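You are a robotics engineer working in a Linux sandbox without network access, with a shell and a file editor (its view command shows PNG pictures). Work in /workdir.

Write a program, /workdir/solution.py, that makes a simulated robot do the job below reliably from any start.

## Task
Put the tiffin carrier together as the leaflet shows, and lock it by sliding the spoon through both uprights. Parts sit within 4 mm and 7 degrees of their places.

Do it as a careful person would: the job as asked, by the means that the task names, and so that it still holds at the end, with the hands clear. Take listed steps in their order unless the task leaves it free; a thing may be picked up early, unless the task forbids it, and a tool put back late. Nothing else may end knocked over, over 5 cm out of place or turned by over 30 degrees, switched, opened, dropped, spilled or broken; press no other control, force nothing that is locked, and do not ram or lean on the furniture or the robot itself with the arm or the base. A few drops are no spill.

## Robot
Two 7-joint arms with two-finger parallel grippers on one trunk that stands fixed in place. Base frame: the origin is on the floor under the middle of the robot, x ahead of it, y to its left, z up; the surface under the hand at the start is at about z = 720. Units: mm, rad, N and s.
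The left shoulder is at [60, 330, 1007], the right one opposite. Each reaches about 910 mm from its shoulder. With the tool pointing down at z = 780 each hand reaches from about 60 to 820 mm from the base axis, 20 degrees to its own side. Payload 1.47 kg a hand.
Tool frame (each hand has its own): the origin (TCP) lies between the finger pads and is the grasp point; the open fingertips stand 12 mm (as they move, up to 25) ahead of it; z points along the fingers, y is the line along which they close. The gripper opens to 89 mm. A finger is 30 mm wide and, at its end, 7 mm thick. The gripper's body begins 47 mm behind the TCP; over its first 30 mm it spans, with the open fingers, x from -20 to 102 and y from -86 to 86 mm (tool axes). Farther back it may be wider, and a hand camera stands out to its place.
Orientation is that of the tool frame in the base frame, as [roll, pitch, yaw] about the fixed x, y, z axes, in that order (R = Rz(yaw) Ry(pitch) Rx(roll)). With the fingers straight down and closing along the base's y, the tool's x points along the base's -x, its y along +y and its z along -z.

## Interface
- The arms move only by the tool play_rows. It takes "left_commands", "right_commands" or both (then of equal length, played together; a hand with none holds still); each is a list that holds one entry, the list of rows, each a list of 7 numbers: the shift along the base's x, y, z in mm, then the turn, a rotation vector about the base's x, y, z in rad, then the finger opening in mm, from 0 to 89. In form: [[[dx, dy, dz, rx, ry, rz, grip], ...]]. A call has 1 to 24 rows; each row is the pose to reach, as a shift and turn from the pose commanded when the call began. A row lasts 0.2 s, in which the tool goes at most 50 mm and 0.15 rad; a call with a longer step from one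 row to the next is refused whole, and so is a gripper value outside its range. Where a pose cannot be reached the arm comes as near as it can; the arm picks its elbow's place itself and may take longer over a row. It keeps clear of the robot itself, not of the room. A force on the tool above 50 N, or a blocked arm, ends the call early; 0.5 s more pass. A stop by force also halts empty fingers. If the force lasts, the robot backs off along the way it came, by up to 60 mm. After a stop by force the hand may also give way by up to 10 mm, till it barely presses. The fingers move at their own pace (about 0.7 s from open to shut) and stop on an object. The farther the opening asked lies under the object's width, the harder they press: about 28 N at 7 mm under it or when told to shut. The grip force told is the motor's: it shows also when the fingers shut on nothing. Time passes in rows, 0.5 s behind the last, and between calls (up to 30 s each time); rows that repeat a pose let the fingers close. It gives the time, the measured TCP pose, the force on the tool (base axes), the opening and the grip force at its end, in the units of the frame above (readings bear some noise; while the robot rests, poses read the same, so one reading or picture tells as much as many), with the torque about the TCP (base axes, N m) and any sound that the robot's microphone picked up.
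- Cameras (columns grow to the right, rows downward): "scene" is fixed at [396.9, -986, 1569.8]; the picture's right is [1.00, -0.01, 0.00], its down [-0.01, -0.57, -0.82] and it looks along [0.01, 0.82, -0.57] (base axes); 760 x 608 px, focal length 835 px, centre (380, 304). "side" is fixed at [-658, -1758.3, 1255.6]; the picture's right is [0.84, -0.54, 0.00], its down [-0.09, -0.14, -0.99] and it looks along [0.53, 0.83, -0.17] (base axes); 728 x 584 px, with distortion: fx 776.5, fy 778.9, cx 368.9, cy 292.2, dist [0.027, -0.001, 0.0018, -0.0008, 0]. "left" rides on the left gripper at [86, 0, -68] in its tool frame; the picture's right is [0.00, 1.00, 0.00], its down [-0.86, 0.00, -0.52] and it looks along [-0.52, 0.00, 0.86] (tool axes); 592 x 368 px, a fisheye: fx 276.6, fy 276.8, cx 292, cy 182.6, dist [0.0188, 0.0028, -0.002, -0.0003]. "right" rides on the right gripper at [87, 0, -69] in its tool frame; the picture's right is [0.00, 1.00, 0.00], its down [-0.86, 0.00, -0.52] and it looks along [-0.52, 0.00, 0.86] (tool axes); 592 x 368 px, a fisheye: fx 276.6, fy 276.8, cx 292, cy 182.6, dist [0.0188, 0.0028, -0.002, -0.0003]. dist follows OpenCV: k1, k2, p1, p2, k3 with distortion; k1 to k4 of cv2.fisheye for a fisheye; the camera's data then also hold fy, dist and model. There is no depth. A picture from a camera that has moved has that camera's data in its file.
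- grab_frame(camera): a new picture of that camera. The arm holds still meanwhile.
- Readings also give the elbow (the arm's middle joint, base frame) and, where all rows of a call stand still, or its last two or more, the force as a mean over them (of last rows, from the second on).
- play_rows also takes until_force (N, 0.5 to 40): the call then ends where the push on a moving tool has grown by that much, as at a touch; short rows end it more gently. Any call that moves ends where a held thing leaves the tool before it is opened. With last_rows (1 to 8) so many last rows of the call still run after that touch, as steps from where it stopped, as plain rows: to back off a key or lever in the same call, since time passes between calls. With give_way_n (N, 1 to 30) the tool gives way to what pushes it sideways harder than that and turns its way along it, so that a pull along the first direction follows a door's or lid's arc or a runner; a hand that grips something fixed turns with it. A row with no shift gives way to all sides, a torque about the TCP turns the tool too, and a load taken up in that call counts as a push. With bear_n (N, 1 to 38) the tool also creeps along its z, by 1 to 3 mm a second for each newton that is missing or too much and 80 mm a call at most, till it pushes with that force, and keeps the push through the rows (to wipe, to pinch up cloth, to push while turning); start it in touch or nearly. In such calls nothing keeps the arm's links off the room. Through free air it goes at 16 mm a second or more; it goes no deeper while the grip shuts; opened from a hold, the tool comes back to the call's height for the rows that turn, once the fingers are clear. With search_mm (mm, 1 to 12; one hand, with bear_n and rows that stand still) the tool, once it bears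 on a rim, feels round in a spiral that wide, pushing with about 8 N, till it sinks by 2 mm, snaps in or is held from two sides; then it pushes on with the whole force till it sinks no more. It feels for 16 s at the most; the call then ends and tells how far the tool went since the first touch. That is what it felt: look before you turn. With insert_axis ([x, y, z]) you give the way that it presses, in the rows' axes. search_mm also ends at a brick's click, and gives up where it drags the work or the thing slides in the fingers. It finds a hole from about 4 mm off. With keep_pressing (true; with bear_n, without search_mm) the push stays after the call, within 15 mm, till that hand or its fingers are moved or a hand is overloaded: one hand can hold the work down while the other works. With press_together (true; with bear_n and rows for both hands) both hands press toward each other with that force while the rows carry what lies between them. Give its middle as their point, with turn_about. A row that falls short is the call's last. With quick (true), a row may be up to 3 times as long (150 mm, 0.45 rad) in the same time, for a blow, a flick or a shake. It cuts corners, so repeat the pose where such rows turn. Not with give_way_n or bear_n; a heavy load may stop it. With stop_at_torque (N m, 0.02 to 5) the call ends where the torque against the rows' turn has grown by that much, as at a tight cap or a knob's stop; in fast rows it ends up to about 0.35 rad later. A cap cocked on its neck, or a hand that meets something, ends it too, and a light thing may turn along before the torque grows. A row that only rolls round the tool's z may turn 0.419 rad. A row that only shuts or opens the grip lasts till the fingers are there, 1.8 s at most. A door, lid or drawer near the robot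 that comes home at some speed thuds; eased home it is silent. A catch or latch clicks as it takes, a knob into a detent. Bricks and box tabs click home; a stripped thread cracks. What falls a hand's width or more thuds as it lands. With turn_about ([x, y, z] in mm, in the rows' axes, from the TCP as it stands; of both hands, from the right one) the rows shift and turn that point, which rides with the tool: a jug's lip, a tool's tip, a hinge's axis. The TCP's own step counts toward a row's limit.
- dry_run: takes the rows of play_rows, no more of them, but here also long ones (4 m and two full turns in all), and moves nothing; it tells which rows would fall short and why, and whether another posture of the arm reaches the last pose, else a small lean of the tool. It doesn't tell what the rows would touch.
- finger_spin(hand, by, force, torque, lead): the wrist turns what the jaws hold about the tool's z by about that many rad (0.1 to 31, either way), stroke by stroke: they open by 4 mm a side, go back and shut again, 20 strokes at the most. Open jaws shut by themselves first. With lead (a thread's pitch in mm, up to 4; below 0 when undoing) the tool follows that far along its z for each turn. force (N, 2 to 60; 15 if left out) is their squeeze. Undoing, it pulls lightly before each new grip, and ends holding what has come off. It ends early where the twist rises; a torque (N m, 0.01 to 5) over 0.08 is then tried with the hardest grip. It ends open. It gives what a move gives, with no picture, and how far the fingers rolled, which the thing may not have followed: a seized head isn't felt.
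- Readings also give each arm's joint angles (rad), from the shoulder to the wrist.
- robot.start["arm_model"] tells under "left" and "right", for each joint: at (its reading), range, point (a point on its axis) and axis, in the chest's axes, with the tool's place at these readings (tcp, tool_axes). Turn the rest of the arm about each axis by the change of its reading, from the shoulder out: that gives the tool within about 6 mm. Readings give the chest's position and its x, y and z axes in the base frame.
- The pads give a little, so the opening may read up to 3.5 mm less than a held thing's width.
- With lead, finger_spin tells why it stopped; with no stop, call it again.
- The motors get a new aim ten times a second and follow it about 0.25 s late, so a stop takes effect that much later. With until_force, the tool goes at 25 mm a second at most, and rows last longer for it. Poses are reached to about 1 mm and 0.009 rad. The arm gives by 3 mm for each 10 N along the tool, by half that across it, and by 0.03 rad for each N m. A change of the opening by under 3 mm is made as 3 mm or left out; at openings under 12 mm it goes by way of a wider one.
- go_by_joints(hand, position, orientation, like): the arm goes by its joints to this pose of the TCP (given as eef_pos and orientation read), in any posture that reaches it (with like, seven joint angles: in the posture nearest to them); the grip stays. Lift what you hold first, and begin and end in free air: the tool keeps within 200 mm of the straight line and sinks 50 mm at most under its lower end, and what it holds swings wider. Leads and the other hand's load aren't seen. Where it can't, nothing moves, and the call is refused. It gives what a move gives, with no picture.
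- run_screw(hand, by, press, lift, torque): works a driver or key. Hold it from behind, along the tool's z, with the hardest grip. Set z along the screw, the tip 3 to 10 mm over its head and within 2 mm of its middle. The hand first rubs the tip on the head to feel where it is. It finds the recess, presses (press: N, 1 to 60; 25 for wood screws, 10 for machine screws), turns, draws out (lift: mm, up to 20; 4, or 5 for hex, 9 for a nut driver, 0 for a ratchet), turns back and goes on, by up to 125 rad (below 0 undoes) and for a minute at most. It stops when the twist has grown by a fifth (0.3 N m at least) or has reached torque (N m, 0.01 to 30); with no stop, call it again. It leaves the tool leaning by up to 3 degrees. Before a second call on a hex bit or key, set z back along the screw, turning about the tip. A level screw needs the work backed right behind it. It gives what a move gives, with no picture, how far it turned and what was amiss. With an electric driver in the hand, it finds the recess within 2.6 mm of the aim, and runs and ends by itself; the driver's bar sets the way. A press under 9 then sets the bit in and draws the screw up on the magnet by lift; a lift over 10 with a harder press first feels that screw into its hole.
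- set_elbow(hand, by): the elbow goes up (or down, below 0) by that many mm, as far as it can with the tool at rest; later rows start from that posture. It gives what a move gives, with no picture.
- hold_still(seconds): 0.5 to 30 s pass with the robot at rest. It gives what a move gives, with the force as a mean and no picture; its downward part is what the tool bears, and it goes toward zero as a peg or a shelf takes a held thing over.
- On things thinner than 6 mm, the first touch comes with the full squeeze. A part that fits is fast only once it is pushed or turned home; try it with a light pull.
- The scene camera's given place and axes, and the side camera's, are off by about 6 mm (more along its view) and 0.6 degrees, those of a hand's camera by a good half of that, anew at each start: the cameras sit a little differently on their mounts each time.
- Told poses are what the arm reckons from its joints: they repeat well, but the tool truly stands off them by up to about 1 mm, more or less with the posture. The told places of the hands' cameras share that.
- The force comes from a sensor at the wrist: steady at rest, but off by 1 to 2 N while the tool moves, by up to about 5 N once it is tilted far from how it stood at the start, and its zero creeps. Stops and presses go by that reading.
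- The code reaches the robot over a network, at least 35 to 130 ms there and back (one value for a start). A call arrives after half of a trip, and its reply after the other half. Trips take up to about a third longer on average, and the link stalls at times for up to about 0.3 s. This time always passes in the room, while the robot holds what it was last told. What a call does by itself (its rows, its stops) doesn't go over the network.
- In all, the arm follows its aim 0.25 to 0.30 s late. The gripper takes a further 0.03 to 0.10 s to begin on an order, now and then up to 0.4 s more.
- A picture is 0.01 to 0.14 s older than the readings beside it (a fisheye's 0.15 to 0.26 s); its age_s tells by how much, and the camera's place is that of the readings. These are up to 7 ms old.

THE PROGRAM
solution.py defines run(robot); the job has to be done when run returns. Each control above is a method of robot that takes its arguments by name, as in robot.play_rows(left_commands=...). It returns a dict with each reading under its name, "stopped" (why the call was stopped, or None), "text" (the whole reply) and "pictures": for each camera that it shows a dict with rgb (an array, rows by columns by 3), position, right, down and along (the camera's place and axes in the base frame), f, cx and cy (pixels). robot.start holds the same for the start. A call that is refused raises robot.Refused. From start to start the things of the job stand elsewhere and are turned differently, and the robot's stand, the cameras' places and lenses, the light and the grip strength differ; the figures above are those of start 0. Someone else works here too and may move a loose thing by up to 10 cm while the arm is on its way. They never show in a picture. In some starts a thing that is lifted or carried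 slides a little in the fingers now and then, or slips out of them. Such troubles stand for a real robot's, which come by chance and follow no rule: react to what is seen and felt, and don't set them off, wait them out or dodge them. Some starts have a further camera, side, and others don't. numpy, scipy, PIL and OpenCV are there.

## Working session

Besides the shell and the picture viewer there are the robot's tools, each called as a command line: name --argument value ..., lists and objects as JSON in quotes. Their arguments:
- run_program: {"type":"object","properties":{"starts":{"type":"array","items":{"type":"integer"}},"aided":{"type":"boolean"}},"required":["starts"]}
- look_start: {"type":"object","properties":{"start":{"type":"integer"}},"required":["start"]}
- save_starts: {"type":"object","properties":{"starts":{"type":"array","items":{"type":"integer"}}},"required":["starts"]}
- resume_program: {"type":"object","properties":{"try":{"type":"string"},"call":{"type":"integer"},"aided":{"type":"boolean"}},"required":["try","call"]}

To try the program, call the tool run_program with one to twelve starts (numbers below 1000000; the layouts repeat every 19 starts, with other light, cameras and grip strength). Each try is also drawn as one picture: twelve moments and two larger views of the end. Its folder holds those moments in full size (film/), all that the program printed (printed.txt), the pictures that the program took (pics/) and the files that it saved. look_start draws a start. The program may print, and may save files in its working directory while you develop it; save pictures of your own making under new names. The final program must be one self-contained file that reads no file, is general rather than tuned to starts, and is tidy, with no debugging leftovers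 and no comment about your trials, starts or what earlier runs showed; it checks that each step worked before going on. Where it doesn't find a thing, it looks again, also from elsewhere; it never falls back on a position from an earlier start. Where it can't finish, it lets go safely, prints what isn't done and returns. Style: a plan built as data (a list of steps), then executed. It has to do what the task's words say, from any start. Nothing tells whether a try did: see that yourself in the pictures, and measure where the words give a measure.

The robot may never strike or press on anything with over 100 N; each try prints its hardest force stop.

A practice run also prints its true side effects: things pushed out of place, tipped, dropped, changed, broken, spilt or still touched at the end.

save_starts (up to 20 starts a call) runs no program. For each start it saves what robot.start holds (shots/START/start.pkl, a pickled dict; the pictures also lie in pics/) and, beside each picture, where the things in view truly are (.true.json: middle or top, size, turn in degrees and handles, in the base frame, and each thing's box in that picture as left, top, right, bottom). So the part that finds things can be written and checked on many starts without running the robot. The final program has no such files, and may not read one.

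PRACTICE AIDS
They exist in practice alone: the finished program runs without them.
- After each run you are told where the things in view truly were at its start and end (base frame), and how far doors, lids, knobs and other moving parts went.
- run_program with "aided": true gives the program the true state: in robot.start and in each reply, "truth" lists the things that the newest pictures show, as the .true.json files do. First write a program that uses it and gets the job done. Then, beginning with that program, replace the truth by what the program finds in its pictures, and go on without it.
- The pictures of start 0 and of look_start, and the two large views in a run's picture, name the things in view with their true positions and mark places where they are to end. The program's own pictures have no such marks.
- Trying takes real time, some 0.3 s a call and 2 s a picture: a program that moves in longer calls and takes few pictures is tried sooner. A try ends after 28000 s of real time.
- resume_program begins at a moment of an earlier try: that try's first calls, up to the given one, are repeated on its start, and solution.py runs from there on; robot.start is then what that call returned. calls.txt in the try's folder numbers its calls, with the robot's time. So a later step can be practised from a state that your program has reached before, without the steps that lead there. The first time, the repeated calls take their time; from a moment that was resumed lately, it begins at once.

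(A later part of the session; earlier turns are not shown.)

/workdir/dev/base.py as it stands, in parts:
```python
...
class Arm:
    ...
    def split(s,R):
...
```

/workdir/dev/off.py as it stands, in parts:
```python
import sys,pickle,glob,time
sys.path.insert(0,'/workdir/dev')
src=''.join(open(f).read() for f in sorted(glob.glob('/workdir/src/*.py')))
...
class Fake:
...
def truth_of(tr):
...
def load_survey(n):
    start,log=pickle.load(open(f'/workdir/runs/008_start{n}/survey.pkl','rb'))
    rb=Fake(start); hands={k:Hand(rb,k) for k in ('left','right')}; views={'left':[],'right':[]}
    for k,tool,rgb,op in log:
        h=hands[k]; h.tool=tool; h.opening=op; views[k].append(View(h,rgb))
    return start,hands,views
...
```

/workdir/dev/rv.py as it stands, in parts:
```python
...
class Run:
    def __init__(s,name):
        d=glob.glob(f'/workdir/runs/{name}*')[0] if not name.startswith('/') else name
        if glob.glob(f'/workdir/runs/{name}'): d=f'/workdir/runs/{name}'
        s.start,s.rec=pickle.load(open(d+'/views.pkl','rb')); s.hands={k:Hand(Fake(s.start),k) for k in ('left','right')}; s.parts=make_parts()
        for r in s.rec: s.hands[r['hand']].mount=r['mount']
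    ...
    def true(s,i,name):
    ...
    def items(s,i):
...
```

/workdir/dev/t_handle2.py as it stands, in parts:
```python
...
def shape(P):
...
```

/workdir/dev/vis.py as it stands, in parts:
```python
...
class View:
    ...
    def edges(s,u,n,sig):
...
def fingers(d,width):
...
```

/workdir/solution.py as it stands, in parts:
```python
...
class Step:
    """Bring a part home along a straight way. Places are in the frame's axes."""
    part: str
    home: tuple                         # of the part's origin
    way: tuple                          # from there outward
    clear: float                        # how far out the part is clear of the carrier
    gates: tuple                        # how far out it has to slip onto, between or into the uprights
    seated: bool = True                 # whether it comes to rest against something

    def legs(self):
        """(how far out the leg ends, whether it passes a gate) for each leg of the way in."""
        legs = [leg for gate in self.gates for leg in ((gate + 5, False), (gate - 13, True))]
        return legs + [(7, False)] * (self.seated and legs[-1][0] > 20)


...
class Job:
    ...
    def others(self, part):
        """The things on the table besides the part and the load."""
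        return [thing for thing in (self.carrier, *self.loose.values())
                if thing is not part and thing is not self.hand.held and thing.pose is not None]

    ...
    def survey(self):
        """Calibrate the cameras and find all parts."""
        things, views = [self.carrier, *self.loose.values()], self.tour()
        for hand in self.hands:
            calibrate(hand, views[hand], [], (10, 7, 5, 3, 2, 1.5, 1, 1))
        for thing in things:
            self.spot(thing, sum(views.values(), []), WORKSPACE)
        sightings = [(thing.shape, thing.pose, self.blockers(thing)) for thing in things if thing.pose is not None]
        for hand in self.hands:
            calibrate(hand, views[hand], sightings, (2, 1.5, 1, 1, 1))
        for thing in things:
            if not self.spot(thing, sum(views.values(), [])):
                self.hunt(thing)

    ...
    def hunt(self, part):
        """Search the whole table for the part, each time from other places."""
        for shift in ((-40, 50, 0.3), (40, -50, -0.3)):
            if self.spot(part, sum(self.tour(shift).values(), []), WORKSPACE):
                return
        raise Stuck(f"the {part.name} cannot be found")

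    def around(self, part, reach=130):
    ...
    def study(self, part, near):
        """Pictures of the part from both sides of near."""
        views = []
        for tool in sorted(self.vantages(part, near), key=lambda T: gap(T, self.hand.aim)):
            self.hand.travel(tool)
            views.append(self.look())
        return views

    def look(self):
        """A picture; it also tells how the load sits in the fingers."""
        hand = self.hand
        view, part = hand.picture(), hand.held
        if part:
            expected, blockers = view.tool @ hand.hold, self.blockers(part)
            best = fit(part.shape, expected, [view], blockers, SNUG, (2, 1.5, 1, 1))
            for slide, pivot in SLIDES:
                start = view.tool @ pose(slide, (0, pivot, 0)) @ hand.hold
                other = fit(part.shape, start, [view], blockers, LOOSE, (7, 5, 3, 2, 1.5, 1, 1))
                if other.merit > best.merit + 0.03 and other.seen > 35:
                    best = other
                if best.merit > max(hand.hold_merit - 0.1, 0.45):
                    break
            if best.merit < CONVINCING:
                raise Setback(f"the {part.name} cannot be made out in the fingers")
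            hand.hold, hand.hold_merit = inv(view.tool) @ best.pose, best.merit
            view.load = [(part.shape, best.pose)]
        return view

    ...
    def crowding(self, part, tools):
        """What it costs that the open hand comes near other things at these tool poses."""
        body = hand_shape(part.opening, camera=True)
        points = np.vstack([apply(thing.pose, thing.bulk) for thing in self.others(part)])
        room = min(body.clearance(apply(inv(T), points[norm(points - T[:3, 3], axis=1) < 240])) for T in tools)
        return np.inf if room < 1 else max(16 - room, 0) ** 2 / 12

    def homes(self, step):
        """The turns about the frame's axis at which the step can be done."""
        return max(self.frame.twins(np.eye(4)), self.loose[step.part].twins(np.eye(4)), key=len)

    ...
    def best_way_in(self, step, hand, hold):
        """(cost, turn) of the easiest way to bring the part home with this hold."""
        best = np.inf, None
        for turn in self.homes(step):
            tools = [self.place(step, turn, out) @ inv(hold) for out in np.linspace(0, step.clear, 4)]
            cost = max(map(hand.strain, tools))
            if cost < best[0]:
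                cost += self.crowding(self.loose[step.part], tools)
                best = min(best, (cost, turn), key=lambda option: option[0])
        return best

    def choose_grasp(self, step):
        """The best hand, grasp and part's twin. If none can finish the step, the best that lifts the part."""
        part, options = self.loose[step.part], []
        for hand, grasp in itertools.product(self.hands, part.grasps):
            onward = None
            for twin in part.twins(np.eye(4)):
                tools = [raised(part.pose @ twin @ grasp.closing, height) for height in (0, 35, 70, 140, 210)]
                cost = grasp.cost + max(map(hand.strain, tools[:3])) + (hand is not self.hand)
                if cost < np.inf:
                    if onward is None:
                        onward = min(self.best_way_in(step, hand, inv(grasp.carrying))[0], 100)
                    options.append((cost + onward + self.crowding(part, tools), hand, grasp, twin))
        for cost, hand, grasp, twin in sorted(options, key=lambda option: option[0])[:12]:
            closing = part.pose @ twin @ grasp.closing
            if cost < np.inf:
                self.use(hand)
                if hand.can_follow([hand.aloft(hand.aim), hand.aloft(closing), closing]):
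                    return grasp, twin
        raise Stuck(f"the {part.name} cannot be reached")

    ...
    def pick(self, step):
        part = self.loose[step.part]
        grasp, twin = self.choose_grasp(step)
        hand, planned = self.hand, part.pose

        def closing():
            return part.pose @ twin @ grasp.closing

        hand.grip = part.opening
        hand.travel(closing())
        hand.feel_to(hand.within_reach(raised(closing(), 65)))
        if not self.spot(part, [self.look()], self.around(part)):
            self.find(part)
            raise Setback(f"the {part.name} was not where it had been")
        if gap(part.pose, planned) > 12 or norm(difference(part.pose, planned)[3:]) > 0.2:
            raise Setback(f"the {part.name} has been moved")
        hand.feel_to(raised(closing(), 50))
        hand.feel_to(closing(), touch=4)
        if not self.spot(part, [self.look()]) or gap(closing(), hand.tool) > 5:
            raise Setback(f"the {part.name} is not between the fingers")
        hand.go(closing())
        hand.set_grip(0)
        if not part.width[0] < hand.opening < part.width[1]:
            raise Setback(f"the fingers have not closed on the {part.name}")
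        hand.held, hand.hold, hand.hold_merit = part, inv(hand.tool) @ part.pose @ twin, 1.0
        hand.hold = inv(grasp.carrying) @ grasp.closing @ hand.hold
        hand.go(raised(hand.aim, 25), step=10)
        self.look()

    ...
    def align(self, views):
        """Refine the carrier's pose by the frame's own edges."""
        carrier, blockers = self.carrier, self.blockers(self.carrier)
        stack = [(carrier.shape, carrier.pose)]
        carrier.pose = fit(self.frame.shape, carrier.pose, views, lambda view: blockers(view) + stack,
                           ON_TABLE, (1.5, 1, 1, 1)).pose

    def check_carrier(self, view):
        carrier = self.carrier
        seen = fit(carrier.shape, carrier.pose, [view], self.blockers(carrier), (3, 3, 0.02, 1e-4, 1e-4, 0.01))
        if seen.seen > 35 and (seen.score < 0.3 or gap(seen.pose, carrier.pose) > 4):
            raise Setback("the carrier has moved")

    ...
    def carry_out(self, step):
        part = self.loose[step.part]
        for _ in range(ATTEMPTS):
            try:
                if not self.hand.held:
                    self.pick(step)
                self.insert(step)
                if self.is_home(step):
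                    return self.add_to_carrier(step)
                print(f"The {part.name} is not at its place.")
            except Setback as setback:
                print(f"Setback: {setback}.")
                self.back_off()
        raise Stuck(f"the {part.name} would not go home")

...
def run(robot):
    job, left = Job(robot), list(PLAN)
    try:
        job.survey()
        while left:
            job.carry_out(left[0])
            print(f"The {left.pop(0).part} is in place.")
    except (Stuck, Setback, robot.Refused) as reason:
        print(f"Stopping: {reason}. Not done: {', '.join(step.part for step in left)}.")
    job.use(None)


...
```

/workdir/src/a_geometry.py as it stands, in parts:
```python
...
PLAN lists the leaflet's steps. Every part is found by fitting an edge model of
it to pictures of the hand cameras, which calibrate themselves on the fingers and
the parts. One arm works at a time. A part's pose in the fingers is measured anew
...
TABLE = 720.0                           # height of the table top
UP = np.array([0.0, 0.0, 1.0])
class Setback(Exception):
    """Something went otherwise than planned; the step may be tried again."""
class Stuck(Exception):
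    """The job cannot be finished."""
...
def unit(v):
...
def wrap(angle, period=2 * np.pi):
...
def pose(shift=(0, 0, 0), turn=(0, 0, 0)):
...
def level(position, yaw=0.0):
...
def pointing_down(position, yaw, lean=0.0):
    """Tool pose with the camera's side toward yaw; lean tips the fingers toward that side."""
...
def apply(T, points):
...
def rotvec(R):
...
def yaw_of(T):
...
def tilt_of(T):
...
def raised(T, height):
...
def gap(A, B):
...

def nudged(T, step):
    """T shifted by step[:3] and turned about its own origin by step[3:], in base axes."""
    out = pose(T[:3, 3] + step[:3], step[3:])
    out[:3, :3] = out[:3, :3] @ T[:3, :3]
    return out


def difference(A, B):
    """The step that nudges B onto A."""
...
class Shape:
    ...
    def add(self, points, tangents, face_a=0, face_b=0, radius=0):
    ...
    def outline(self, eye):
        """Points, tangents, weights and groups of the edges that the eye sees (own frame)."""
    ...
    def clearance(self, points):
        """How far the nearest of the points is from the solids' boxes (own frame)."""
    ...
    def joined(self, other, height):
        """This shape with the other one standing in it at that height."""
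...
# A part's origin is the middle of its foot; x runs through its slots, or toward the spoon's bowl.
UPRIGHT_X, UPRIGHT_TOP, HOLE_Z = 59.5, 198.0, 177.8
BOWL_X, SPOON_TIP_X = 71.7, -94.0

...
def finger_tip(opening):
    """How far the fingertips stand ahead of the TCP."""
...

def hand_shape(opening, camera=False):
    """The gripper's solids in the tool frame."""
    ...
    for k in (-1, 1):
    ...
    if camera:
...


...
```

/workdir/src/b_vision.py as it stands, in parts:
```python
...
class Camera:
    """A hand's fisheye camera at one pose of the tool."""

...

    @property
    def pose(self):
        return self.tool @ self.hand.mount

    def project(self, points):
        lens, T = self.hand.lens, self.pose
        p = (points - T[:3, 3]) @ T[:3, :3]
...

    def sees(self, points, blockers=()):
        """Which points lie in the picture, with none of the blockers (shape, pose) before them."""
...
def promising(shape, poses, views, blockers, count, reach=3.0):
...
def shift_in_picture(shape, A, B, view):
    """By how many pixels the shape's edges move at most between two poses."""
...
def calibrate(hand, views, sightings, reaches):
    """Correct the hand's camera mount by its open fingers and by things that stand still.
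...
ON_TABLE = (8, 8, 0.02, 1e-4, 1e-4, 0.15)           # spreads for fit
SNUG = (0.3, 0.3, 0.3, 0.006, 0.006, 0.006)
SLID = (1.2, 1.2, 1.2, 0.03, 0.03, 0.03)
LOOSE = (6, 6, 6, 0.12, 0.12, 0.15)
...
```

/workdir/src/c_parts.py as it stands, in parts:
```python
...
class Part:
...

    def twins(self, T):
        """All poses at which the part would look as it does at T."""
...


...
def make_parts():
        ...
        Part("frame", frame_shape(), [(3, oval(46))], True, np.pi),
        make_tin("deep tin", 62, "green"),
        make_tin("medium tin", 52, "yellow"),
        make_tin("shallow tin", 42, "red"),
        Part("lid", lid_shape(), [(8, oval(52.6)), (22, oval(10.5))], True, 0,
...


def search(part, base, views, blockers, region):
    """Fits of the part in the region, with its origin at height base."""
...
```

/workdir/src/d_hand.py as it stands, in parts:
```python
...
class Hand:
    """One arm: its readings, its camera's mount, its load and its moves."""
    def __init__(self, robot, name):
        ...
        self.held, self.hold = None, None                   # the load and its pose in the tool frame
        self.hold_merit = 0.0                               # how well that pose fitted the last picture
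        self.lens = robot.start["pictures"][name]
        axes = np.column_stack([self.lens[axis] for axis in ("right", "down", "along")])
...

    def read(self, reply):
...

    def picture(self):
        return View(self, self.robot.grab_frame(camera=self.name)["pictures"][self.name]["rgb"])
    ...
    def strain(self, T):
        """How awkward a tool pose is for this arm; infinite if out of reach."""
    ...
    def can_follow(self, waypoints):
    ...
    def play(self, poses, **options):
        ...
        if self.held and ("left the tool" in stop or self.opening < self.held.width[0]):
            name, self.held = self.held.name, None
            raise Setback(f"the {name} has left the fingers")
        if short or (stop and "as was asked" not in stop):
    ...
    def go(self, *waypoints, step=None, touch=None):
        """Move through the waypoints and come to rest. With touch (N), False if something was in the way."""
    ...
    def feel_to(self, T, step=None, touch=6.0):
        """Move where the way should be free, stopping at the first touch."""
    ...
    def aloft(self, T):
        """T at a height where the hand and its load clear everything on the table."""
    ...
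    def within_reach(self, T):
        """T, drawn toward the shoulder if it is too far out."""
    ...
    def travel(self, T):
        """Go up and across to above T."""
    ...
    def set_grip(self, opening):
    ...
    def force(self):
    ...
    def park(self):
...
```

View /tmp/a.png

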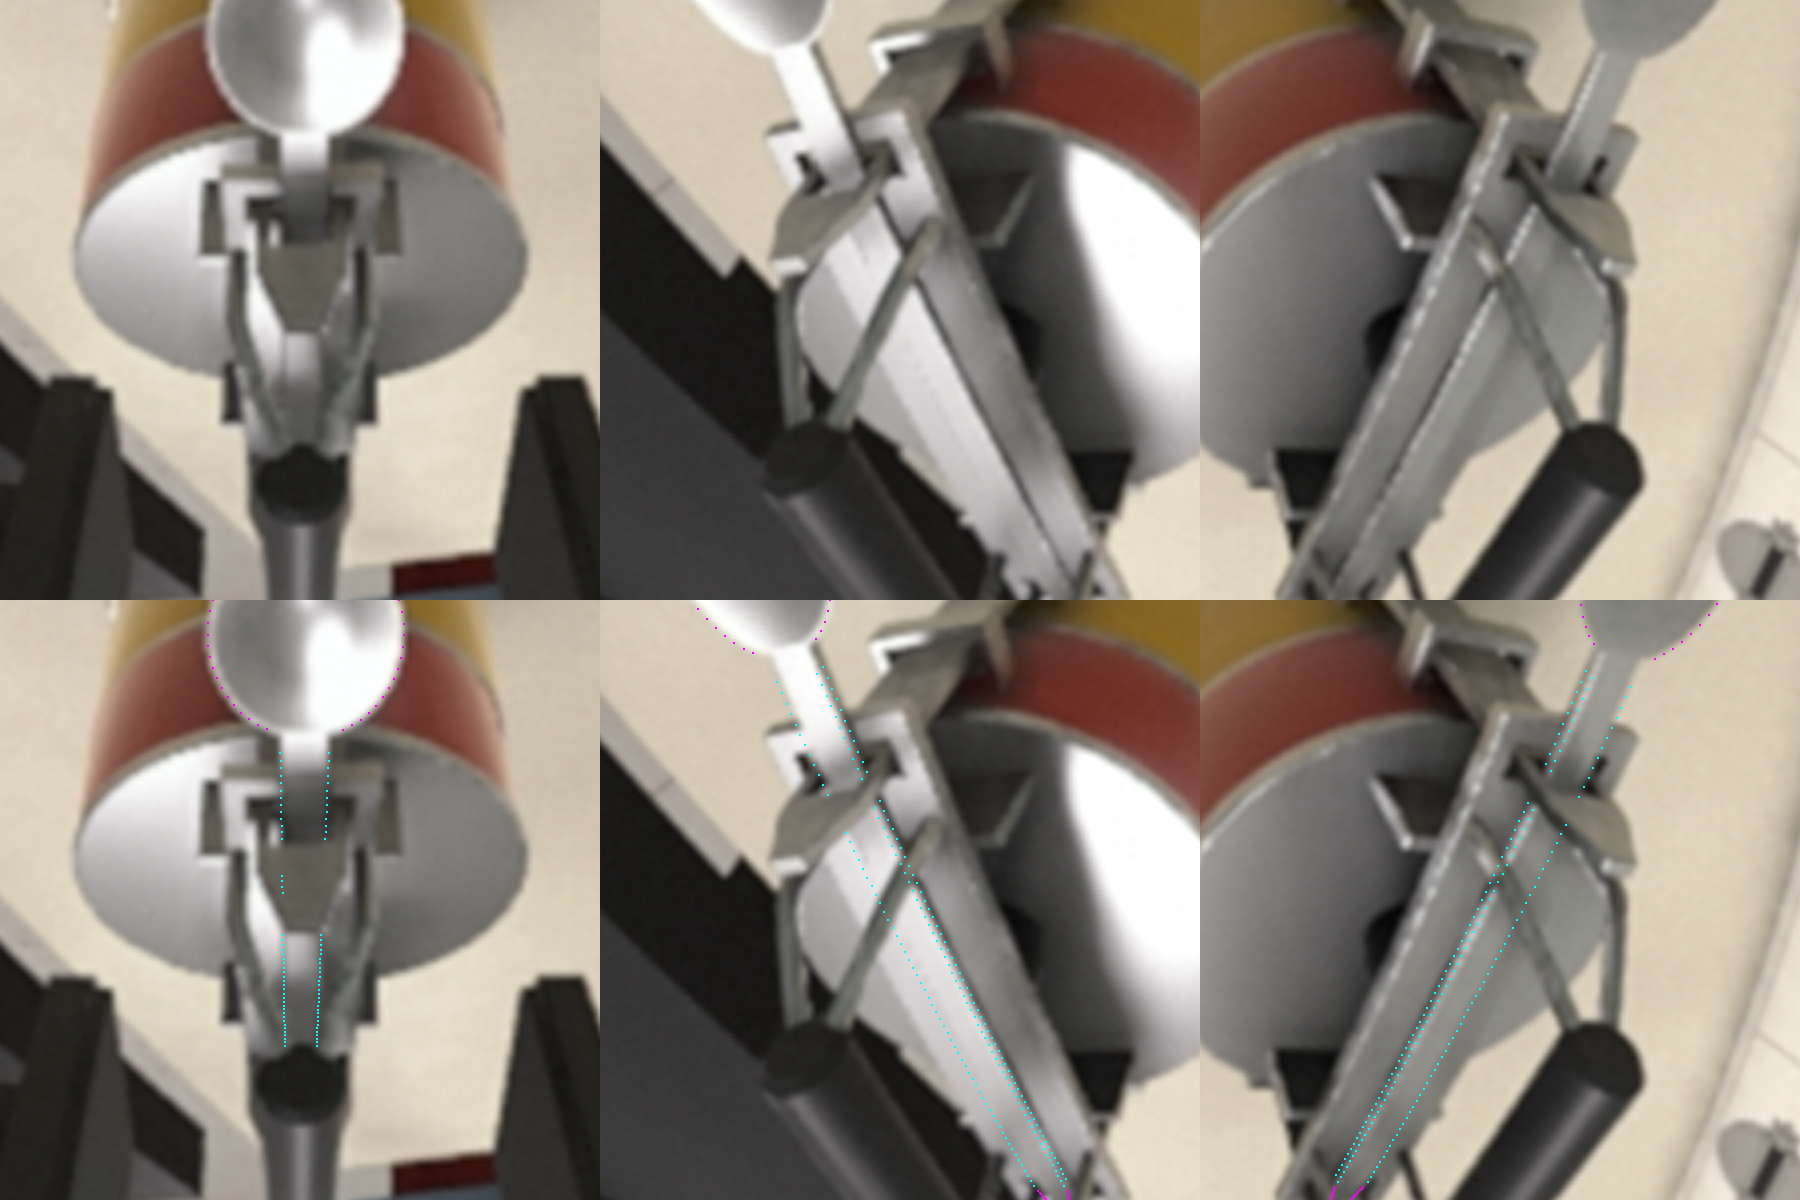

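```bash
cd /workdir && cp -r src /tmp/src_old && cat > src/e_job.py <<'EOF'


# ---------------------------------------------------------------- the job

@dataclass
class Step:
    """Bring a part home along a straight way. Places are in the frame's axes."""
    part: str
    home: tuple                         # of the part's origin
    way: tuple                          # from there outward
    clear: float                        # how far out the part is clear of the carrier
    gates: tuple                        # how far out it has to slip onto, between or into the uprights
    seated: bool = True                 # whether its way ends against something
    hover: float = 0.0                  # how far above that way it is carried

    def legs(self):
        """(how far out the leg ends, whether it passes a gate) for each leg of the way in."""
        legs = [leg for gate in self.gates for leg in ((gate + 5, False), (gate - 13, True))]
        return legs + [(7, False)] * (legs[-1][0] > 20)


PLAN = [
    Step("deep tin", (0, 0, 3.7), (0, 0, 1), 207, (148,)),
    Step("medium tin", (0, 0, 59.8), (0, 0, 1), 151, (102,)),
    Step("shallow tin", (0, 0, 105.7), (0, 0, 1), 105, (66,)),
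    Step("lid", (0, 0, 141.8), (0, 0, 1), 69, (53,)),
    Step("handle", (0, 0, 150.5), (0, 0, 1), 60, (27,)),
    Step("spoon", (17.9, 0, 175.6), (1, 0, 0), 165, (137, 18), seated=False, hover=2.2),
]

SURVEY = {"left": [(400, 430, 3.9), (520, 330, 2.1), (480, 130, 5.1)],      # x, y and yaw of the tool
          "right": [(400, -300, 2.4), (520, -200, 4.2), (480, 0, 1.2)]}
WORKSPACE = (200, 950, -480, 720)
ATTEMPTS = 12
SLIDES = [pose((x, 0, z), (0, pivot, 0)) for pivot in (0, -0.06, 0.06, -0.15, 0.15, -0.3, 0.3)
          for x, z in ((0, 0), (0, 5), (-5, 0), (5, 0), (0, 11))]           # in the fingers, in the tool's axes
TILTS = [pose(turn=turn) for turn in ((0, 0, 0), (0.2, 0, 0), (-0.2, 0, 0), (0, 0.2, 0), (0, -0.2, 0))]
CONVINCING = 0.37                       # the least merit of a fit that is believed


class Job:
    def __init__(self, robot):
        self.hands = [Hand(robot, name) for name in ("left", "right")]
        self.hand = self.hands[0]       # the one at work
        self.loose = make_parts()       # by name; a part leaves when it is home
        self.frame = self.loose.pop("frame")
        self.carrier = replace(self.frame, name="carrier")      # the frame with all that is on it
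        self.first_poses = {}           # by name, where the things stood at the beginning
        self.step = self.part = None    # the step in hand and its part

    def use(self, hand):
        for other in self.hands:
            if other is not hand:
                other.park()
        self.hand = hand

    def others(self, part):
        """The things on the table besides the part and the load."""
        loads = [hand.held for hand in self.hands]
        return [thing for thing in (self.carrier, *self.loose.values())
                if thing is not part and thing not in loads and thing.pose is not None]

    def blockers(self, part):
        things = [(thing.shape, thing.pose) for thing in self.others(part)]
        return lambda view: view.own + things + (view.load if part is not self.hand.held else [])

    def turns(self):
        """The turns about the frame's axis at which the step can be done."""
        return max(self.frame.twins(np.eye(4)), self.part.twins(np.eye(4)), key=len)

    def place(self, turn, out):
        """The part's pose so far out on its way."""
        return self.carrier.pose @ turn @ level(np.add(self.step.home, np.multiply(self.step.way, out)))

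    def progress(self, T):
        """For the part at T: its turn, how far out it is, and its distance and angle off its way."""
        turn = min(self.turns(), key=lambda turn: norm(difference(self.place(turn, 0), T)[3:]))
        out = apply(inv(self.place(turn, 0)), T[:3, 3]) @ self.step.way
        off = difference(T, self.place(turn, out))
        return turn, out, norm(off[:3]), norm(off[3:]) if self.part.period else tilt_of(T)

    def in_carrier(self, T):
        _, out, distance, _ = self.progress(T)
        return -20 < out < self.step.clear and distance < 40

    # ------------------------------------------------------------ looking

    def tour(self, shift=(0, 0, 0)):
        """Pictures of the whole table, by hand. A hand with a load goes last."""
        views = {}
        for hand in sorted(self.hands, key=lambda hand: bool(hand.held)):
            self.use(hand)
            hand.grip, views[hand] = hand.grip if hand.held else 89, []
            for place in np.add(SURVEY[hand.name], shift):
                hand.travel(pointing_down((*place[:2], TABLE + 340), place[2]))
                views[hand].append(hand.picture())
        return views

    def survey(self):
        """Calibrate the cameras and find all parts."""
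        things, views = [self.carrier, *self.loose.values()], self.tour()
        for hand in self.hands:
            calibrate(hand, views[hand], [], (10, 7, 5, 3, 2, 1.5, 1, 1))
        for thing in things:
            self.spot(thing, sum(views.values(), []), WORKSPACE)
        sightings = [(thing.shape, thing.pose, self.blockers(thing)) for thing in things if thing.pose is not None]
        for hand in self.hands:
            calibrate(hand, views[hand], sightings, (2, 1.5, 1, 1, 1))
        for thing in things:
            if not self.spot(thing, sum(views.values(), [])):
                self.hunt(thing)
            self.first_poses[thing.name] = thing.pose

    def spot(self, part, views, region=None):
        """Update the part's pose from the views. With a region, search its table and the carrier too."""
        blockers, fits = self.blockers(part), []
        if part.pose is not None:
            fits.append(fit(part.shape, part.pose, views, blockers, ON_TABLE if part.lies_flat() else PERCHED))
        if region:
            fits += [f for height in part.lies_at for f in search(part, TABLE + height, views, blockers, region)]
        if part is self.part:
            fits = [f for f in fits if f.pose[2, 3] > TABLE + 1.5 or gap(f.pose, self.carrier.pose) > 60]
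            if region and inside(region, self.carrier.pose):
                guesses = [self.place(turn, out) @ tilt for turn in self.turns()[:2] for tilt in TILTS
                           for out in np.arange(-6, self.step.clear - 8, 6)]
                fits += [fit(part.shape, T, views, blockers, LOOSE, (4, 3, 2, 1.5, 1, 1, 1))
                         for T in promising(part.shape, guesses, views[-2:], blockers, 4)]
        best = max(fits, key=lambda f: f.merit, default=None)
        if best is None or best.merit < CONVINCING:
            return False
        before = best.pose if part.pose is None else part.pose
        part.pose = min(part.twins(best.pose), key=lambda T: norm(difference(T, before)[3:]))
        return True

    def find(self, part):
        """Look for a part where it should be, then around there, then everywhere."""
        views, carrier = self.study(part, self.hand.aim), self.carrier
        if inside(around(part.pose, 150), carrier.pose):
            if self.spot(carrier, views) or self.spot(carrier, views, around(carrier.pose)):
                self.align(views)
        if not (self.spot(part, views) or self.spot(part, views, around(part.pose, 250))):
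            self.hunt(part)

    def hunt(self, part):
        """Search the whole table for the part, each time from other places."""
        for shift in ((-40, 50, 0.3), (40, -50, -0.3)):
            views = sum(self.tour(shift).values(), [])
            if part is self.part:
                self.spot(self.carrier, views, WORKSPACE)
            if self.spot(part, views, WORKSPACE):
                return
        raise Stuck(f"the {part.name} cannot be found")

    def vantages(self, part, near):
        """The tool poses to the two sides of near from which the part shows best."""
        hand, blockers, across = self.hand, self.blockers(part), level((0, 0, 0), yaw_of(near))

        def worth(tool):
            camera = Camera(hand, tool)
            own_eye = apply(inv(part.pose), camera.pose[:3, 3])
            points, tangents, weights, _ = part.shape.outline(own_eye)
            weights = weights * camera.sees(apply(part.pose, points), blockers(camera))
            weights *= norm(np.cross(tangents, unit(own_eye - points)), axis=1) / norm(own_eye - points, axis=1)
            return min(weights[points[:, 0] > 0].sum(), weights[points[:, 0] < 0].sum()) / (1 + hand.strain(tool) / 20)

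        centre = pose(part.pose[:3, 3], rotvec(near)) if hand.held else pointing_down(part.pose[:3, 3], yaw_of(near))
        return [max((hand.aloft(pose(apply(across, np.array([x, side * y, 0]))) @ centre)
                     for x in (-50, 10, 70) for y in (60, 110, 160)), key=worth) for side in (-1, 1)]

    def study(self, part, near):
        """Pictures of the part from both sides of near."""
        views = []
        for tool in sorted(self.vantages(part, near), key=lambda T: gap(T, self.hand.aim)):
            self.hand.travel(tool)
            views.append(self.look())
        return views

    def look(self, just_taken=False):
        """A picture. It also tells whether the load has slid in the fingers."""
        hand = self.hand
        view, part = hand.picture(), hand.held
        if not part:
            return view
        expected, blockers = hand.load, self.blockers(part)
        kept = fit(part.shape, expected, [view], blockers, SLID if just_taken else SNUG, (2, 1.5, 1, 1))
        guesses = promising(part.shape, [view.tool @ slide @ hand.hold for slide in SLIDES], [view], blockers, 3)
        slid = max((fit(part.shape, T, [view], blockers, LOOSE, (5, 3, 2, 1.5, 1, 1)) for T in guesses),
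                   key=lambda f: f.merit)
        if slid.merit > max(kept.merit + 0.1, CONVINCING) and shift_in_picture(part.shape, kept.pose, slid.pose, view) > 2:
            hand.hold = inv(view.tool) @ slid.pose
        elif kept.scores.max(initial=0) < 0.3:
            raise Setback(f"the {part.name} cannot be made out in the fingers")
        elif just_taken or shift_in_picture(part.shape, expected, kept.pose, view) > 2.2:
            hand.hold = inv(view.tool) @ kept.pose
        view.load = [(part.shape, hand.load)]
        return view

    def align(self, views):
        """Refine the carrier's pose by the frame's own edges."""
        carrier, blockers = self.carrier, self.blockers(self.carrier)
        stack = [(carrier.shape, carrier.pose)]
        frame = fit(self.frame.shape, carrier.pose, views, lambda view: blockers(view) + stack, ON_TABLE, (1.5, 1, 1, 1))
        if frame.seen > 120:
            carrier.pose = frame.pose

    def check_carrier(self, view):
        carrier = self.carrier
        now = fit(carrier.shape, carrier.pose, [view], self.blockers(carrier), (3, 3, 0.02, 1e-4, 1e-4, 0.01))
        if now.seen > 35 and (now.merit < 0.27 or gap(now.pose, carrier.pose) > 4):
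            raise Setback("the carrier has moved")

    # ------------------------------------------------------------ choosing

    def crowding(self, tools):
        """What it costs that the open hand comes near other things at these tool poses."""
        body = hand_shape(self.part.opening, camera=True)
        points = np.vstack([apply(thing.pose, thing.bulk) for thing in self.others(self.part)])
        room = min(body.clearance(apply(inv(T), points[norm(points - T[:3, 3], axis=1) < 240])) for T in tools)
        return np.inf if room < 1 else max(16 - room, 0) ** 2 / 12

    def easiest_turn(self, hand, hold):
        """(cost, turn) of the easiest way to bring the part home with this hold."""
        best = np.inf, None
        for turn in self.turns():
            tools = [self.place(turn, out) @ inv(hold) for out in np.linspace(0, self.step.clear, 4)]
            cost = max(map(hand.strain, tools))
            if cost < best[0]:
                best = min(best, (cost + self.crowding(tools), turn), key=lambda option: option[0])
        return best

    def choose_grasp(self):
        """Choose a hand; return its grasp and the part's twin. Failing all else, any grasp that lifts the part."""
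        part, options = self.part, []
        for hand, grasp in itertools.product(self.hands, part.grasps):
            onward = None
            for twin in part.twins(np.eye(4)):
                tools = [raised(part.pose @ twin @ grasp.closing, height) for height in (0, 35, 70, 140, 210)]
                cost = grasp.cost + max(map(hand.strain, tools[:3])) + (hand is not self.hand)
                if cost < np.inf and lowest_point(tools[0], part.opening) > TABLE + 0.4:
                    if onward is None:
                        onward = min(self.easiest_turn(hand, inv(grasp.carrying))[0], 100)
                    options.append((cost + onward + self.crowding(tools), hand, grasp, twin))
        for cost, hand, grasp, twin in sorted(options, key=lambda option: option[0])[:12]:
            closing = part.pose @ twin @ grasp.closing
            if cost < np.inf:
                self.use(hand)
                if hand.can_follow([hand.aloft(hand.aim), hand.aloft(closing), closing]):
                    return grasp, twin
        raise Stuck(f"the {part.name} cannot be reached")

    def choose_free_place(self):
        """A pose for the load: its own rest, or on the table between where things stood."""
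        hand, part = self.hand, self.part
        places = [self.first_poses[part.name]]
        if part.lies_at[0] == 0:
            taken = np.vstack([apply(thing.pose, thing.bulk)[:, :2] for thing in self.others(part)])
            spots = [(A + B)[:2, 3] / 2 for A, B in itertools.combinations_with_replacement(self.first_poses.values(), 2)]
            places = [level((*spot, TABLE), yaw) for spot in spots if norm(taken - spot, axis=1).min() > 90
                      for yaw in np.arange(8) * np.pi / 4]
        costs = [hand.strain(T @ inv(hand.hold)) + self.crowding([T @ inv(hand.hold)]) + gap(T, self.carrier.pose) / 30
                 for T in places]
        if min(costs, default=np.inf) == np.inf:
            raise Stuck(f"there is no room to put the {part.name} down")
        return places[np.argmin(costs)]

    # ------------------------------------------------------------ handling

    def pick(self):
        grasp, twin = self.choose_grasp()
        hand, part, planned = self.hand, self.part, self.part.pose

        def closing():
            return part.pose @ twin @ grasp.closing

        hand.grip = part.opening
        hand.travel(closing())
        hand.feel_to(hand.within_reach(raised(closing(), 65)))
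        if (not self.spot(part, [self.look()], around(part.pose))
                or gap(part.pose, planned) > 12 or norm(difference(part.pose, planned)[3:]) > 0.2):
            raise Setback(f"the {part.name} is not where it was")
        hand.feel_to(raised(closing(), 50))
        hand.feel_to(closing(), touch=4)
        if not self.spot(part, [self.look()]) or gap(closing(), hand.tool) > 5:
            raise Setback(f"the {part.name} is not between the fingers")
        hand.go(closing())
        hand.set_grip(0)
        if not part.width[0] < hand.opening < part.width[1]:
            raise Setback(f"the fingers have not closed on the {part.name}")
        hand.held, hand.hold = part, inv(grasp.carrying) @ grasp.closing @ inv(hand.tool) @ part.pose @ twin
        if not self.in_carrier(hand.load):
            hand.go(raised(hand.aim, 25), step=10)
        self.look(just_taken=True)

    def approach(self):
        """Make sure of the carrier's place; return the turn to use and the pictures."""
        hand, carrier, expected = self.hand, self.carrier, self.carrier.pose
        cost, turn = self.easiest_turn(hand, hand.hold)
        if cost == np.inf:
            self.set_aside()
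            raise Setback(f"the {self.part.name} has to be taken anew")
        views = self.study(carrier, self.place(turn, self.step.clear) @ inv(hand.hold))
        if not (self.spot(carrier, views[-1:], around(expected)) and self.spot(carrier, views)):
            self.find(carrier)
            raise Setback("the carrier is not where it was")
        if gap(carrier.pose, expected) > 10:
            raise Setback("the carrier is not where it was")
        self.align(views)
        return turn, views

    def thread(self):
        """Bring the load through its gates, looking before each leg and feeling along it."""
        hand, step = self.hand, self.step
        turn, views = self.approach()

        def tool(out):
            return raised(self.place(turn, out), step.hover) @ inv(hand.hold)

        def look_and_correct(out, engaged):
            views.append(self.look())
            self.check_carrier(views[-1])
            if not engaged:
                self.align(views)
            if np.abs(difference(tool(out), hand.aim) * (1, 1, 1, 100, 100, 100)).max() > 0.4:
                hand.feel_to(tool(out), step=2, touch=4)

        hand.travel(tool(step.clear))
        hand.feel_to(tool(step.clear))
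        out, outward = step.clear, self.place(turn, 0)[:3, :3] @ step.way
        for end, gate in step.legs():
            look_and_correct(out, engaged=out < step.gates[0])
            if gate:
                before = hand.force()
                if not hand.go(tool(end), step=1.5, touch=3) or (hand.force() - before) @ outward > 1.0:
                    raise Setback(f"the {step.part} has met an upright")
            else:
                hand.feel_to(tool(end), touch=4)
            out = end
        look_and_correct(out, engaged=True)

    def slide(self, end, **how):
        """Move the load along its way, from where it is, till it is that far out. False after a touch."""
        turn, out, _, _ = self.progress(self.hand.load)
        shift = self.place(turn, end)[:3, 3] - self.place(turn, out)[:3, 3]
        return self.hand.go(pose(shift) @ self.hand.aim, **how)

    def insert(self):
        hand, step = self.hand, self.step
        _, out, distance, angle = self.progress(hand.load)
        if not (-20 < out < step.gates[-1] - 2 and distance < 4 and angle < 0.09):
            self.back_off()
            self.thread()
        touched = not self.slide(-4 if step.seated else 0, step=1, touch=3)
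        out = self.progress(hand.load)[1]
        if touched and out > 2.5:
            raise Setback(f"the {step.part} has stopped {out:.0f} mm short")
        self.let_go()

    def let_go(self):
        hand = self.hand
        self.part.pose, hand.held = hand.load, None
        hand.set_grip(self.part.opening)
        hand.feel_to(raised(hand.aim, 35))

    def set_aside(self):
        hand = self.hand
        tool = self.choose_free_place() @ inv(hand.hold)
        hand.travel(tool)
        hand.feel_to(hand.within_reach(raised(tool, 40)))
        hand.go(raised(tool, -15), step=1.5, touch=3)
        self.let_go()

    def back_off(self):
        """Rise clear of everything, with the load if there is one."""
        hand = self.hand
        if hand.held and self.in_carrier(hand.load):
            if not self.slide(self.step.clear, touch=10):
                raise Setback(f"the {self.part.name} is caught in the carrier")
        elif not hand.held and hand.grip < self.part.opening:
            hand.set_grip(self.part.opening)
        hand.go(hand.aloft(hand.aim), step=25)

    def is_home(self):
        self.find(self.part)
        _, out, distance, angle = self.progress(self.part.pose)
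        return abs(out) < 2.5 and distance < 3.5 and angle < 0.09

    def carry_out(self, step):
        """Each round but the first begins by checking what the one before has achieved."""
        self.step, self.part = step, self.loose[step.part]
        for attempt in range(ATTEMPTS):
            try:
                if attempt:
                    self.back_off()
                    if not self.hand.held and self.is_home():
                        return self.add_to_carrier()
                if not self.hand.held:
                    self.pick()
                self.insert()
            except Setback as setback:
                print(f"Setback: {setback}.")
        raise Stuck(f"the {step.part} would not go home")

    def add_to_carrier(self):
        part, carrier, height = self.loose.pop(self.step.part), self.carrier, self.step.home[2]
        if self.step.seated:
            plan = [(z + height, marks) for z, marks in part.plan[:1]] if part.round_plan else carrier.plan
            self.carrier = replace(carrier, shape=carrier.shape.joined(part.shape, height), plan=plan)

    def leave(self):
        """Put down what is still held and clear the hands."""
        self.hand = max(self.hands, key=lambda hand: (bool(hand.held), hand is self.hand))
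        if self.hand.held:
            self.back_off()
            self.set_aside()
        self.use(None)


def run(robot):
    job, left = Job(robot), list(PLAN)
    try:
        job.survey()
        while left:
            job.carry_out(left[0])
            print(f"The {left.pop(0).part} is in place.")
    except (Stuck, Setback, robot.Refused) as reason:
        print(f"Stopping: {reason}. Not done: {', '.join(step.part for step in left)}.")
    try:
        job.leave()
    except (Stuck, Setback, robot.Refused) as reason:
        print(f"The hands are not clear: {reason}.")
EOF
python - <<'EOF'
import re
def sub(f,a,b):
    s=open(f).read(); assert s.count(a)==1,(f,a,s.count(a)); open(f,'w').write(s.replace(a,b))
g='/workdir/src/a_geometry.py'; v='/workdir/src/b_vision.py'; p='/workdir/src/c_parts.py'; h='/workdir/src/d_hand.py'
sub(g,'''def nudged(T, step):''','''def around(T, reach=130):
    """A region of the table: x0, x1, y0, y1."""
    return T[0, 3] - reach, T[0, 3] + reach, T[1, 3] - reach, T[1, 3] + reach


def inside(region, T):
    return region[0] < T[0, 3] < region[1] and region[2] < T[1, 3] < region[3]


def nudged(T, step):''')
sub(g,'UPRIGHT_X, UPRIGHT_TOP, HOLE_Z = 59.5, 198.0, 177.8\nBOWL_X, SPOON_TIP_X = 71.7, -94.0','UPRIGHT_TOP, BOWL_X, SPOON_TIP_X = 198.0, 71.7, -94.0')
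sub(g,'''def hand_shape(opening''','''def lowest_point(tool, opening):
    """Height of the fingers' lowest corner, from this opening down to a narrow one."""
    corners = [(x, y * (opening / 2 + 7), finger_tip(20)) for x in (-15, 15) for y in (-1, 1)]
    return apply(tool, np.array(corners))[:, 2].min()


def hand_shape(opening''')
sub(v,'''SNUG = (0.3''','''PERCHED = (6, 6, 1, 0.03, 0.03, 0.05)
SNUG = (0.3''')
sub(p,'''    def twins(self, T):''','''    def lies_flat(self):
        return np.abs(self.pose[2, 3] - TABLE - np.array(self.lies_at)).min() < 1.5 and tilt_of(self.pose) < 0.01

    def twins(self, T):''')
sub(h,'''        self.hold_merit = 0.0                               # how well that pose fitted the last picture
''','')
sub(h,'''    def picture(self):''','''    @property
    def load(self):
        """The pose of what is held."""
        return self.tool @ self.hold

    def picture(self):''')
sub(h,'''            name, self.held = self.held.name, None
            raise Setback(f"the {name} has left the fingers")''','''            part, self.held = self.held, None
            part.pose = level((*self.load[:2, 3], TABLE + part.lies_at[0]), yaw_of(self.load))
            raise Setback(f"the {part.name} has left the fingers")''')
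EOF
cat > dev/hook.py <<'EOF'


# ======== debug hook (dev builds only)
import pickle as _pk, time as _tm, traceback as _tb, base64 as _b64, zlib as _z
_LOG=[]; _S={'t':0,'job':None,'truth':None,'n':0,'rel':None,'ck':{}}
_RESUME=None
def _f(a,n=1): return '['+' '.join('%.*f'%(n,v) for v in a)+']'
def _say(*a): _LOG.append(('say','%d %.0fs '%(_S['n'],_S['t'])+' '.join(map(str,a))))
_print=print
def print(*a): _print(*a); _say('PRINT',*a)
_DZ={'spoon':-1.6,'lid':13,'handle':36.3,'carrier':99,'deep tin':31,'medium tin':26,'shallow tin':21}
def _true(name):
    key={'carrier':'frame'}.get(name,name).split()[0]
    for t in _S['truth'] or []:
        if key in t['name']: return t
def _err(part,T):
    t=_true(part.name)
    if not t: return ''
    c=apply(T,np.array([0,0,_DZ[part.name]]))
    return 'err %s yaw %.1f tilt %.1f/%s'%(_f(c-t['centre']),np.degrees(wrap(yaw_of(T)-np.radians(t['yaw']),part.period or 1e-9)),np.degrees(tilt_of(T)),t['tilt'])
class _Robot:
    def __init__(s,r,start): s.r=r; s.start=start; s.Refused=r.Refused
    def __getattr__(s,n):
        def call(**k):
            _S['n']+=1
            try: r=getattr(s.r,n)(**k)
            except s.Refused as e: _say('REFUSED',n,e); raise
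            _S['t']=r.get('time',_S['t'])
            if r.get('truth'): _S['truth']=r.get('truth')
            if n=='dry_run' and 'short' in r['text']: _say('dry',r['text'][:200])
            if n in('play_rows','hold_still'):
                j=_S['job']; h=[x for x in ('left','right') if x+'_commands' in k]; h=h[0] if h else j.hand.name
                extra=[l[:90] for l in r['text'].split('\n') if l and not l.startswith(('time','left_','right_','chest','left joints','right joints','stopped in row','truth'))]
                if r['stopped'] or extra or n=='hold_still': _say(n,(r['stopped'] or '')[:70],extra,_f(r[h+'_eef_pos']),'F',_f(r[h+'_wrist_force'],2),'w',r[h+'_grip_width'])
                t=j.part and r.get('truth') and _true(j.part.name)
                if t:
                    T=pose(r[h+'_eef_pos'],Rotation.from_euler('xyz',r[h+'_orientation']).as_rotvec())
                    held=j.hand and j.hand.held
                    rel=np.r_[apply(inv(T),np.array(t['centre'])) if held else t['centre'],np.degrees(wrap(np.radians(t['yaw'])-(yaw_of(T) if held else 0))),t['tilt']]
                    if _S['rel'] is None or np.abs(rel-_S['rel']).max()>1.9:
                        _S['rel']=rel; _say('   TRUE',j.part.name,'in tool' if held else 'at',_f(rel),t['foot_top_z'],'tool',_f(T[:3,3],0),'w',r[h+'_grip_width'])
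            return r
        return call
_picture=Hand.picture
def _pic(s):
    v=_picture(s); j=_S['job']; v.index=sum(e[0]=='view' for e in _LOG)
    _LOG.append(('view',dict(i=v.index,hand=s.name,tool=v.tool,mount=s.mount,opening=s.opening,held=s.held and s.held.name,hold=s.hold,truth=_S['truth'],jpg=cv2.imencode('.png',v.rgb)[1],loose={k:p.pose for k,p in j.loose.items()},carrier=j.carrier.pose)))
    return v
Hand.picture=_pic
_fit=fit
def fit(shape,start,views,*a,**k):
    f=_fit(shape,start,views,*a,**k); _S.setdefault('fits',[]).append(f); return f
def _ff(f): return '%.2f%s%d'%(f.merit,_f(f.scores,2),f.seen)
def _wrap(name,after):
    old=getattr(Job,name)
    def new(s,*a,**k):
        _S['fits']=[]; _S['hold']=s.hand.hold
        try: r=old(s,*a,**k)
        except Setback:
            _say(name,'raised',[_ff(f) for f in _S['fits'][-4:]]); raise
        after(s,r,*a,**k); return r
    setattr(Job,name,new)
def _best(): return ' '.join(_ff(f) for f in sorted(_S['fits'],key=lambda f:-f.merit)[:2])
_wrap('spot',lambda s,r,p,views,region=None:_say('spot',p.name,[v.index for v in views],r,_best(),*((_f(p.pose[:3,3]),'%.1f'%np.degrees(yaw_of(p.pose)),_err(p,p.pose)) if p.pose is not None else ())))
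_wrap('look',lambda s,v,**k:s.hand.held and _say('hold',v.index,s.hand.held.name,'kept',_ff(_S['fits'][0]),'slid',_ff(max(_S['fits'][1:],key=lambda f:f.merit)),'NEW' if s.hand.hold is not _S['hold'] else '',_f(s.hand.hold[:3,3]),_f(np.degrees(rotvec(pose(turn=(np.pi,0,0))@s.hand.hold))),'w',s.hand.opening,_err(s.hand.held,v.tool@s.hand.hold)))
_wrap('align',lambda s,r,views:_say('align',_best(),_f(s.carrier.pose[:2,3]),'%.1f'%np.degrees(yaw_of(s.carrier.pose)),_err(s.carrier,s.carrier.pose)))
_wrap('check_carrier',lambda s,r,v:_say('check',v.index,_best(),_f(difference(_S['fits'][-1].pose,s.carrier.pose)[:2])))
def _truly(s):
    t,c=_true(s.part.name),_true('carrier')
    return 'TRULY %s yaw %.0f tilt %s'%(_f(apply(inv(level(np.array(c['centre'])-99*UP,np.radians(c['yaw']))),np.array(t['centre'])-_DZ[s.part.name]*UP)),np.degrees(wrap(np.radians(t['yaw']-c['yaw']),np.pi)),t['tilt']) if t and c else ''
_wrap('is_home',lambda s,r:_say('home',s.part.name,r,_f(s.progress(s.part.pose)[1:],2),_truly(s)))
_wrap('choose_grasp',lambda s,r:_say('=== grasp',s.part.name,s.hand.name,_f(r[0].closing[:3,3]),_f(r[0].closing[:3,2],2),'twin %.0f'%np.degrees(yaw_of(r[1]))))
_let=Job.let_go
def _let_go(s): _say('let go',_f((inv(s.carrier.pose)@s.hand.load)[:3,3]),_truly(s)); _let(s)
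Job.let_go=_let_go
_carry=Job.carry_out
def _carry_out(s,step):
    _S['ck'][step.part]=dict(n=_S['n'],hands=[{k:getattr(h,k) for k in ('mount','aim','grip','tool','opening','roll')} for h in s.hands],hand=s.hands.index(s.hand),loose={k:p.pose for k,p in s.loose.items()},carrier=s.carrier.pose,first=s.first_poses)
    _say('######## STEP',step.part); _carry(s,step)
Job.carry_out=_carry_out
_init=Job.__init__
def _new(s,r): _init(s,r); _S['job']=s
Job.__init__=_new
_run=run
def run(robot):
    start=robot.start
    if _RESUME:
        start,name,ck=_pk.loads(_z.decompress(_b64.b64decode(_RESUME))); _S['n']=ck['n']
        def survey(s):
            while PLAN[0].part!=name: s.step=PLAN.pop(0); s.add_to_carrier()
            for h,d in zip(s.hands,ck['hands']): h.__dict__.update(d)
            for k,T in ck['loose'].items(): s.loose[k].pose=T
            s.hand=s.hands[ck['hand']]; s.carrier.pose=ck['carrier']; s.first_poses=ck['first']
        done=[]
        while PLAN[0].part!=name: done.append(PLAN.pop(0))
        def survey2(s):
            for st in done: s.step=st; s.add_to_carrier()
            survey(s)
        Job.survey=survey2
    t0=_tm.process_time()
    try: _run(_Robot(robot,start))
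    except Exception: print(_tb.format_exc())
    finally:
        _say('cpu %.0f'%(_tm.process_time()-t0))
        open('log.txt','w').write('\n'.join(e[1] for e in _LOG if e[0]=='say')+'\n')
        _pk.dump(({k:v for k,v in start.items()},[e[1] for e in _LOG if e[0]=='view']),open('views.pkl','wb'))
        _pk.dump(_S['ck'],open('ck.pkl','wb'))
EOF
cat > dev/resume.py <<'EOF'
# usage: resume.py RUN_FOLDER STEP [extra.py]  -> builds solution.py that resumes at that step; prints the call number
import sys,pickle,zlib,base64,subprocess,numpy as np
d='/workdir/runs/'+sys.argv[1]; name=sys.argv[2]
start,_=pickle.load(open(d+'/views.pkl','rb')); ck=pickle.load(open(d+'/ck.pkl','rb'))[name]
start=dict(start); start['pictures']={k:{**p,'rgb':np.zeros_like(p['rgb'])} for k,p in start['pictures'].items() if k in('left','right')}
blob=base64.b64encode(zlib.compress(pickle.dumps((start,name,ck)))).decode()
subprocess.run(['/workdir/dev/build.sh','dev/hook.py',*sys.argv[3:]],cwd='/workdir')
s=open('/workdir/solution.py').read().replace('_RESUME=None','_RESUME=%r'%blob); open('/workdir/solution.py','w').write(s)
print('call',ck['n'])
EOF
cat dev/build.sh; sed -i 's/Job.carry_out=_carry_out/Job.carry_out=_carry_out/' dev/hook.py
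cat > dev/t_plan.py <<'EOF'
import sys,json; sys.path.insert(0,'/workdir/dev')
from off import *
NAMES={'carrier':'frame','deep tin':'deep  tin','medium tin':'medium  tin','shallow tin':'shallow  tin','lid':'lid','handle':'handle','spoon':'spoon'}
Hand.can_follow=lambda s,w:True; Hand.park=lambda s:None
for n in map(int,sys.argv[1:] or range(19)):
    start=pickle.load(open(f'shots/{n}/start.pkl','rb')); tr={}
    for f in glob.glob(f'shots/{n}/pics/*.true.json'):
        j=json.load(open(f)); tr.update(truth_of(j if isinstance(j,list) else j['things']))
    job=Job(Fake(start)); t0=time.process_time()
    try:
        for p in [job.carrier,*job.loose.values()]:
            t=tr[NAMES[p.name]]; p.pose=job.first_poses[p.name]=level((*t['centre'][:2],TABLE+p.lies_at[0]),np.radians(t['yaw']))
    except KeyError as e: print(n,'missing',e); continue
    out=[]
    for st in PLAN:
        job.step,job.part=st,job.loose[st.part]
        try:
            g,tw=job.choose_grasp(); h=job.hand; c=job.easiest_turn(h,inv(g.carrying))[0]; p=job.part; T=p.pose@tw@g.closing
            h.held,h.hold=p,inv(g.carrying); F=job.choose_free_place(); h.held=None
            out.append('%s g%.0f p%.0f+%.0f in%.0f f%.0f'%(h.name[0],g.cost,h.strain(T),job.crowding([T]),c,gap(F,job.carrier.pose)))
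        except Stuck as e: out.append('STUCK '+str(e)); job.hand.held=None
        job.add_to_carrier()
    print(n,' | '.join(out),'%.0fs'%(time.process_time()-t0),flush=True)
EOF
python dev/t_plan.py 0 6 9
```

```text
#!/bin/bash
# build.sh [extra files...]
cd /workdir; cat src/*.py "$@" > solution.py
0 l g0 p0+0 in0 f200 | l g0 p0+0 in0 f200 | l g0 p0+0 in1 f200 | l g0 p0+0 in6 f178 | l g0 p0+0 in0 f178 | l g0 p0+0 in2 f230 6s
6 l g0 p0+0 in0 f196 | r g0 p0+0 ininf f364 | l g6 p2+0 in1 f196 | l g0 p0+0 in6 f196 | l g0 p0+0 in0 f179 | l g0 p2+0 in2 f193 2s
9 r g0 p0+0 in0 f314 | r g0 p0+0 in0 f189 | l g0 p0+0 in2 f314 | r g0 p0+0 in6 f181 | r g2 p0+0 in0 f157 | r g0 p1+0 in2 f357 4s
```

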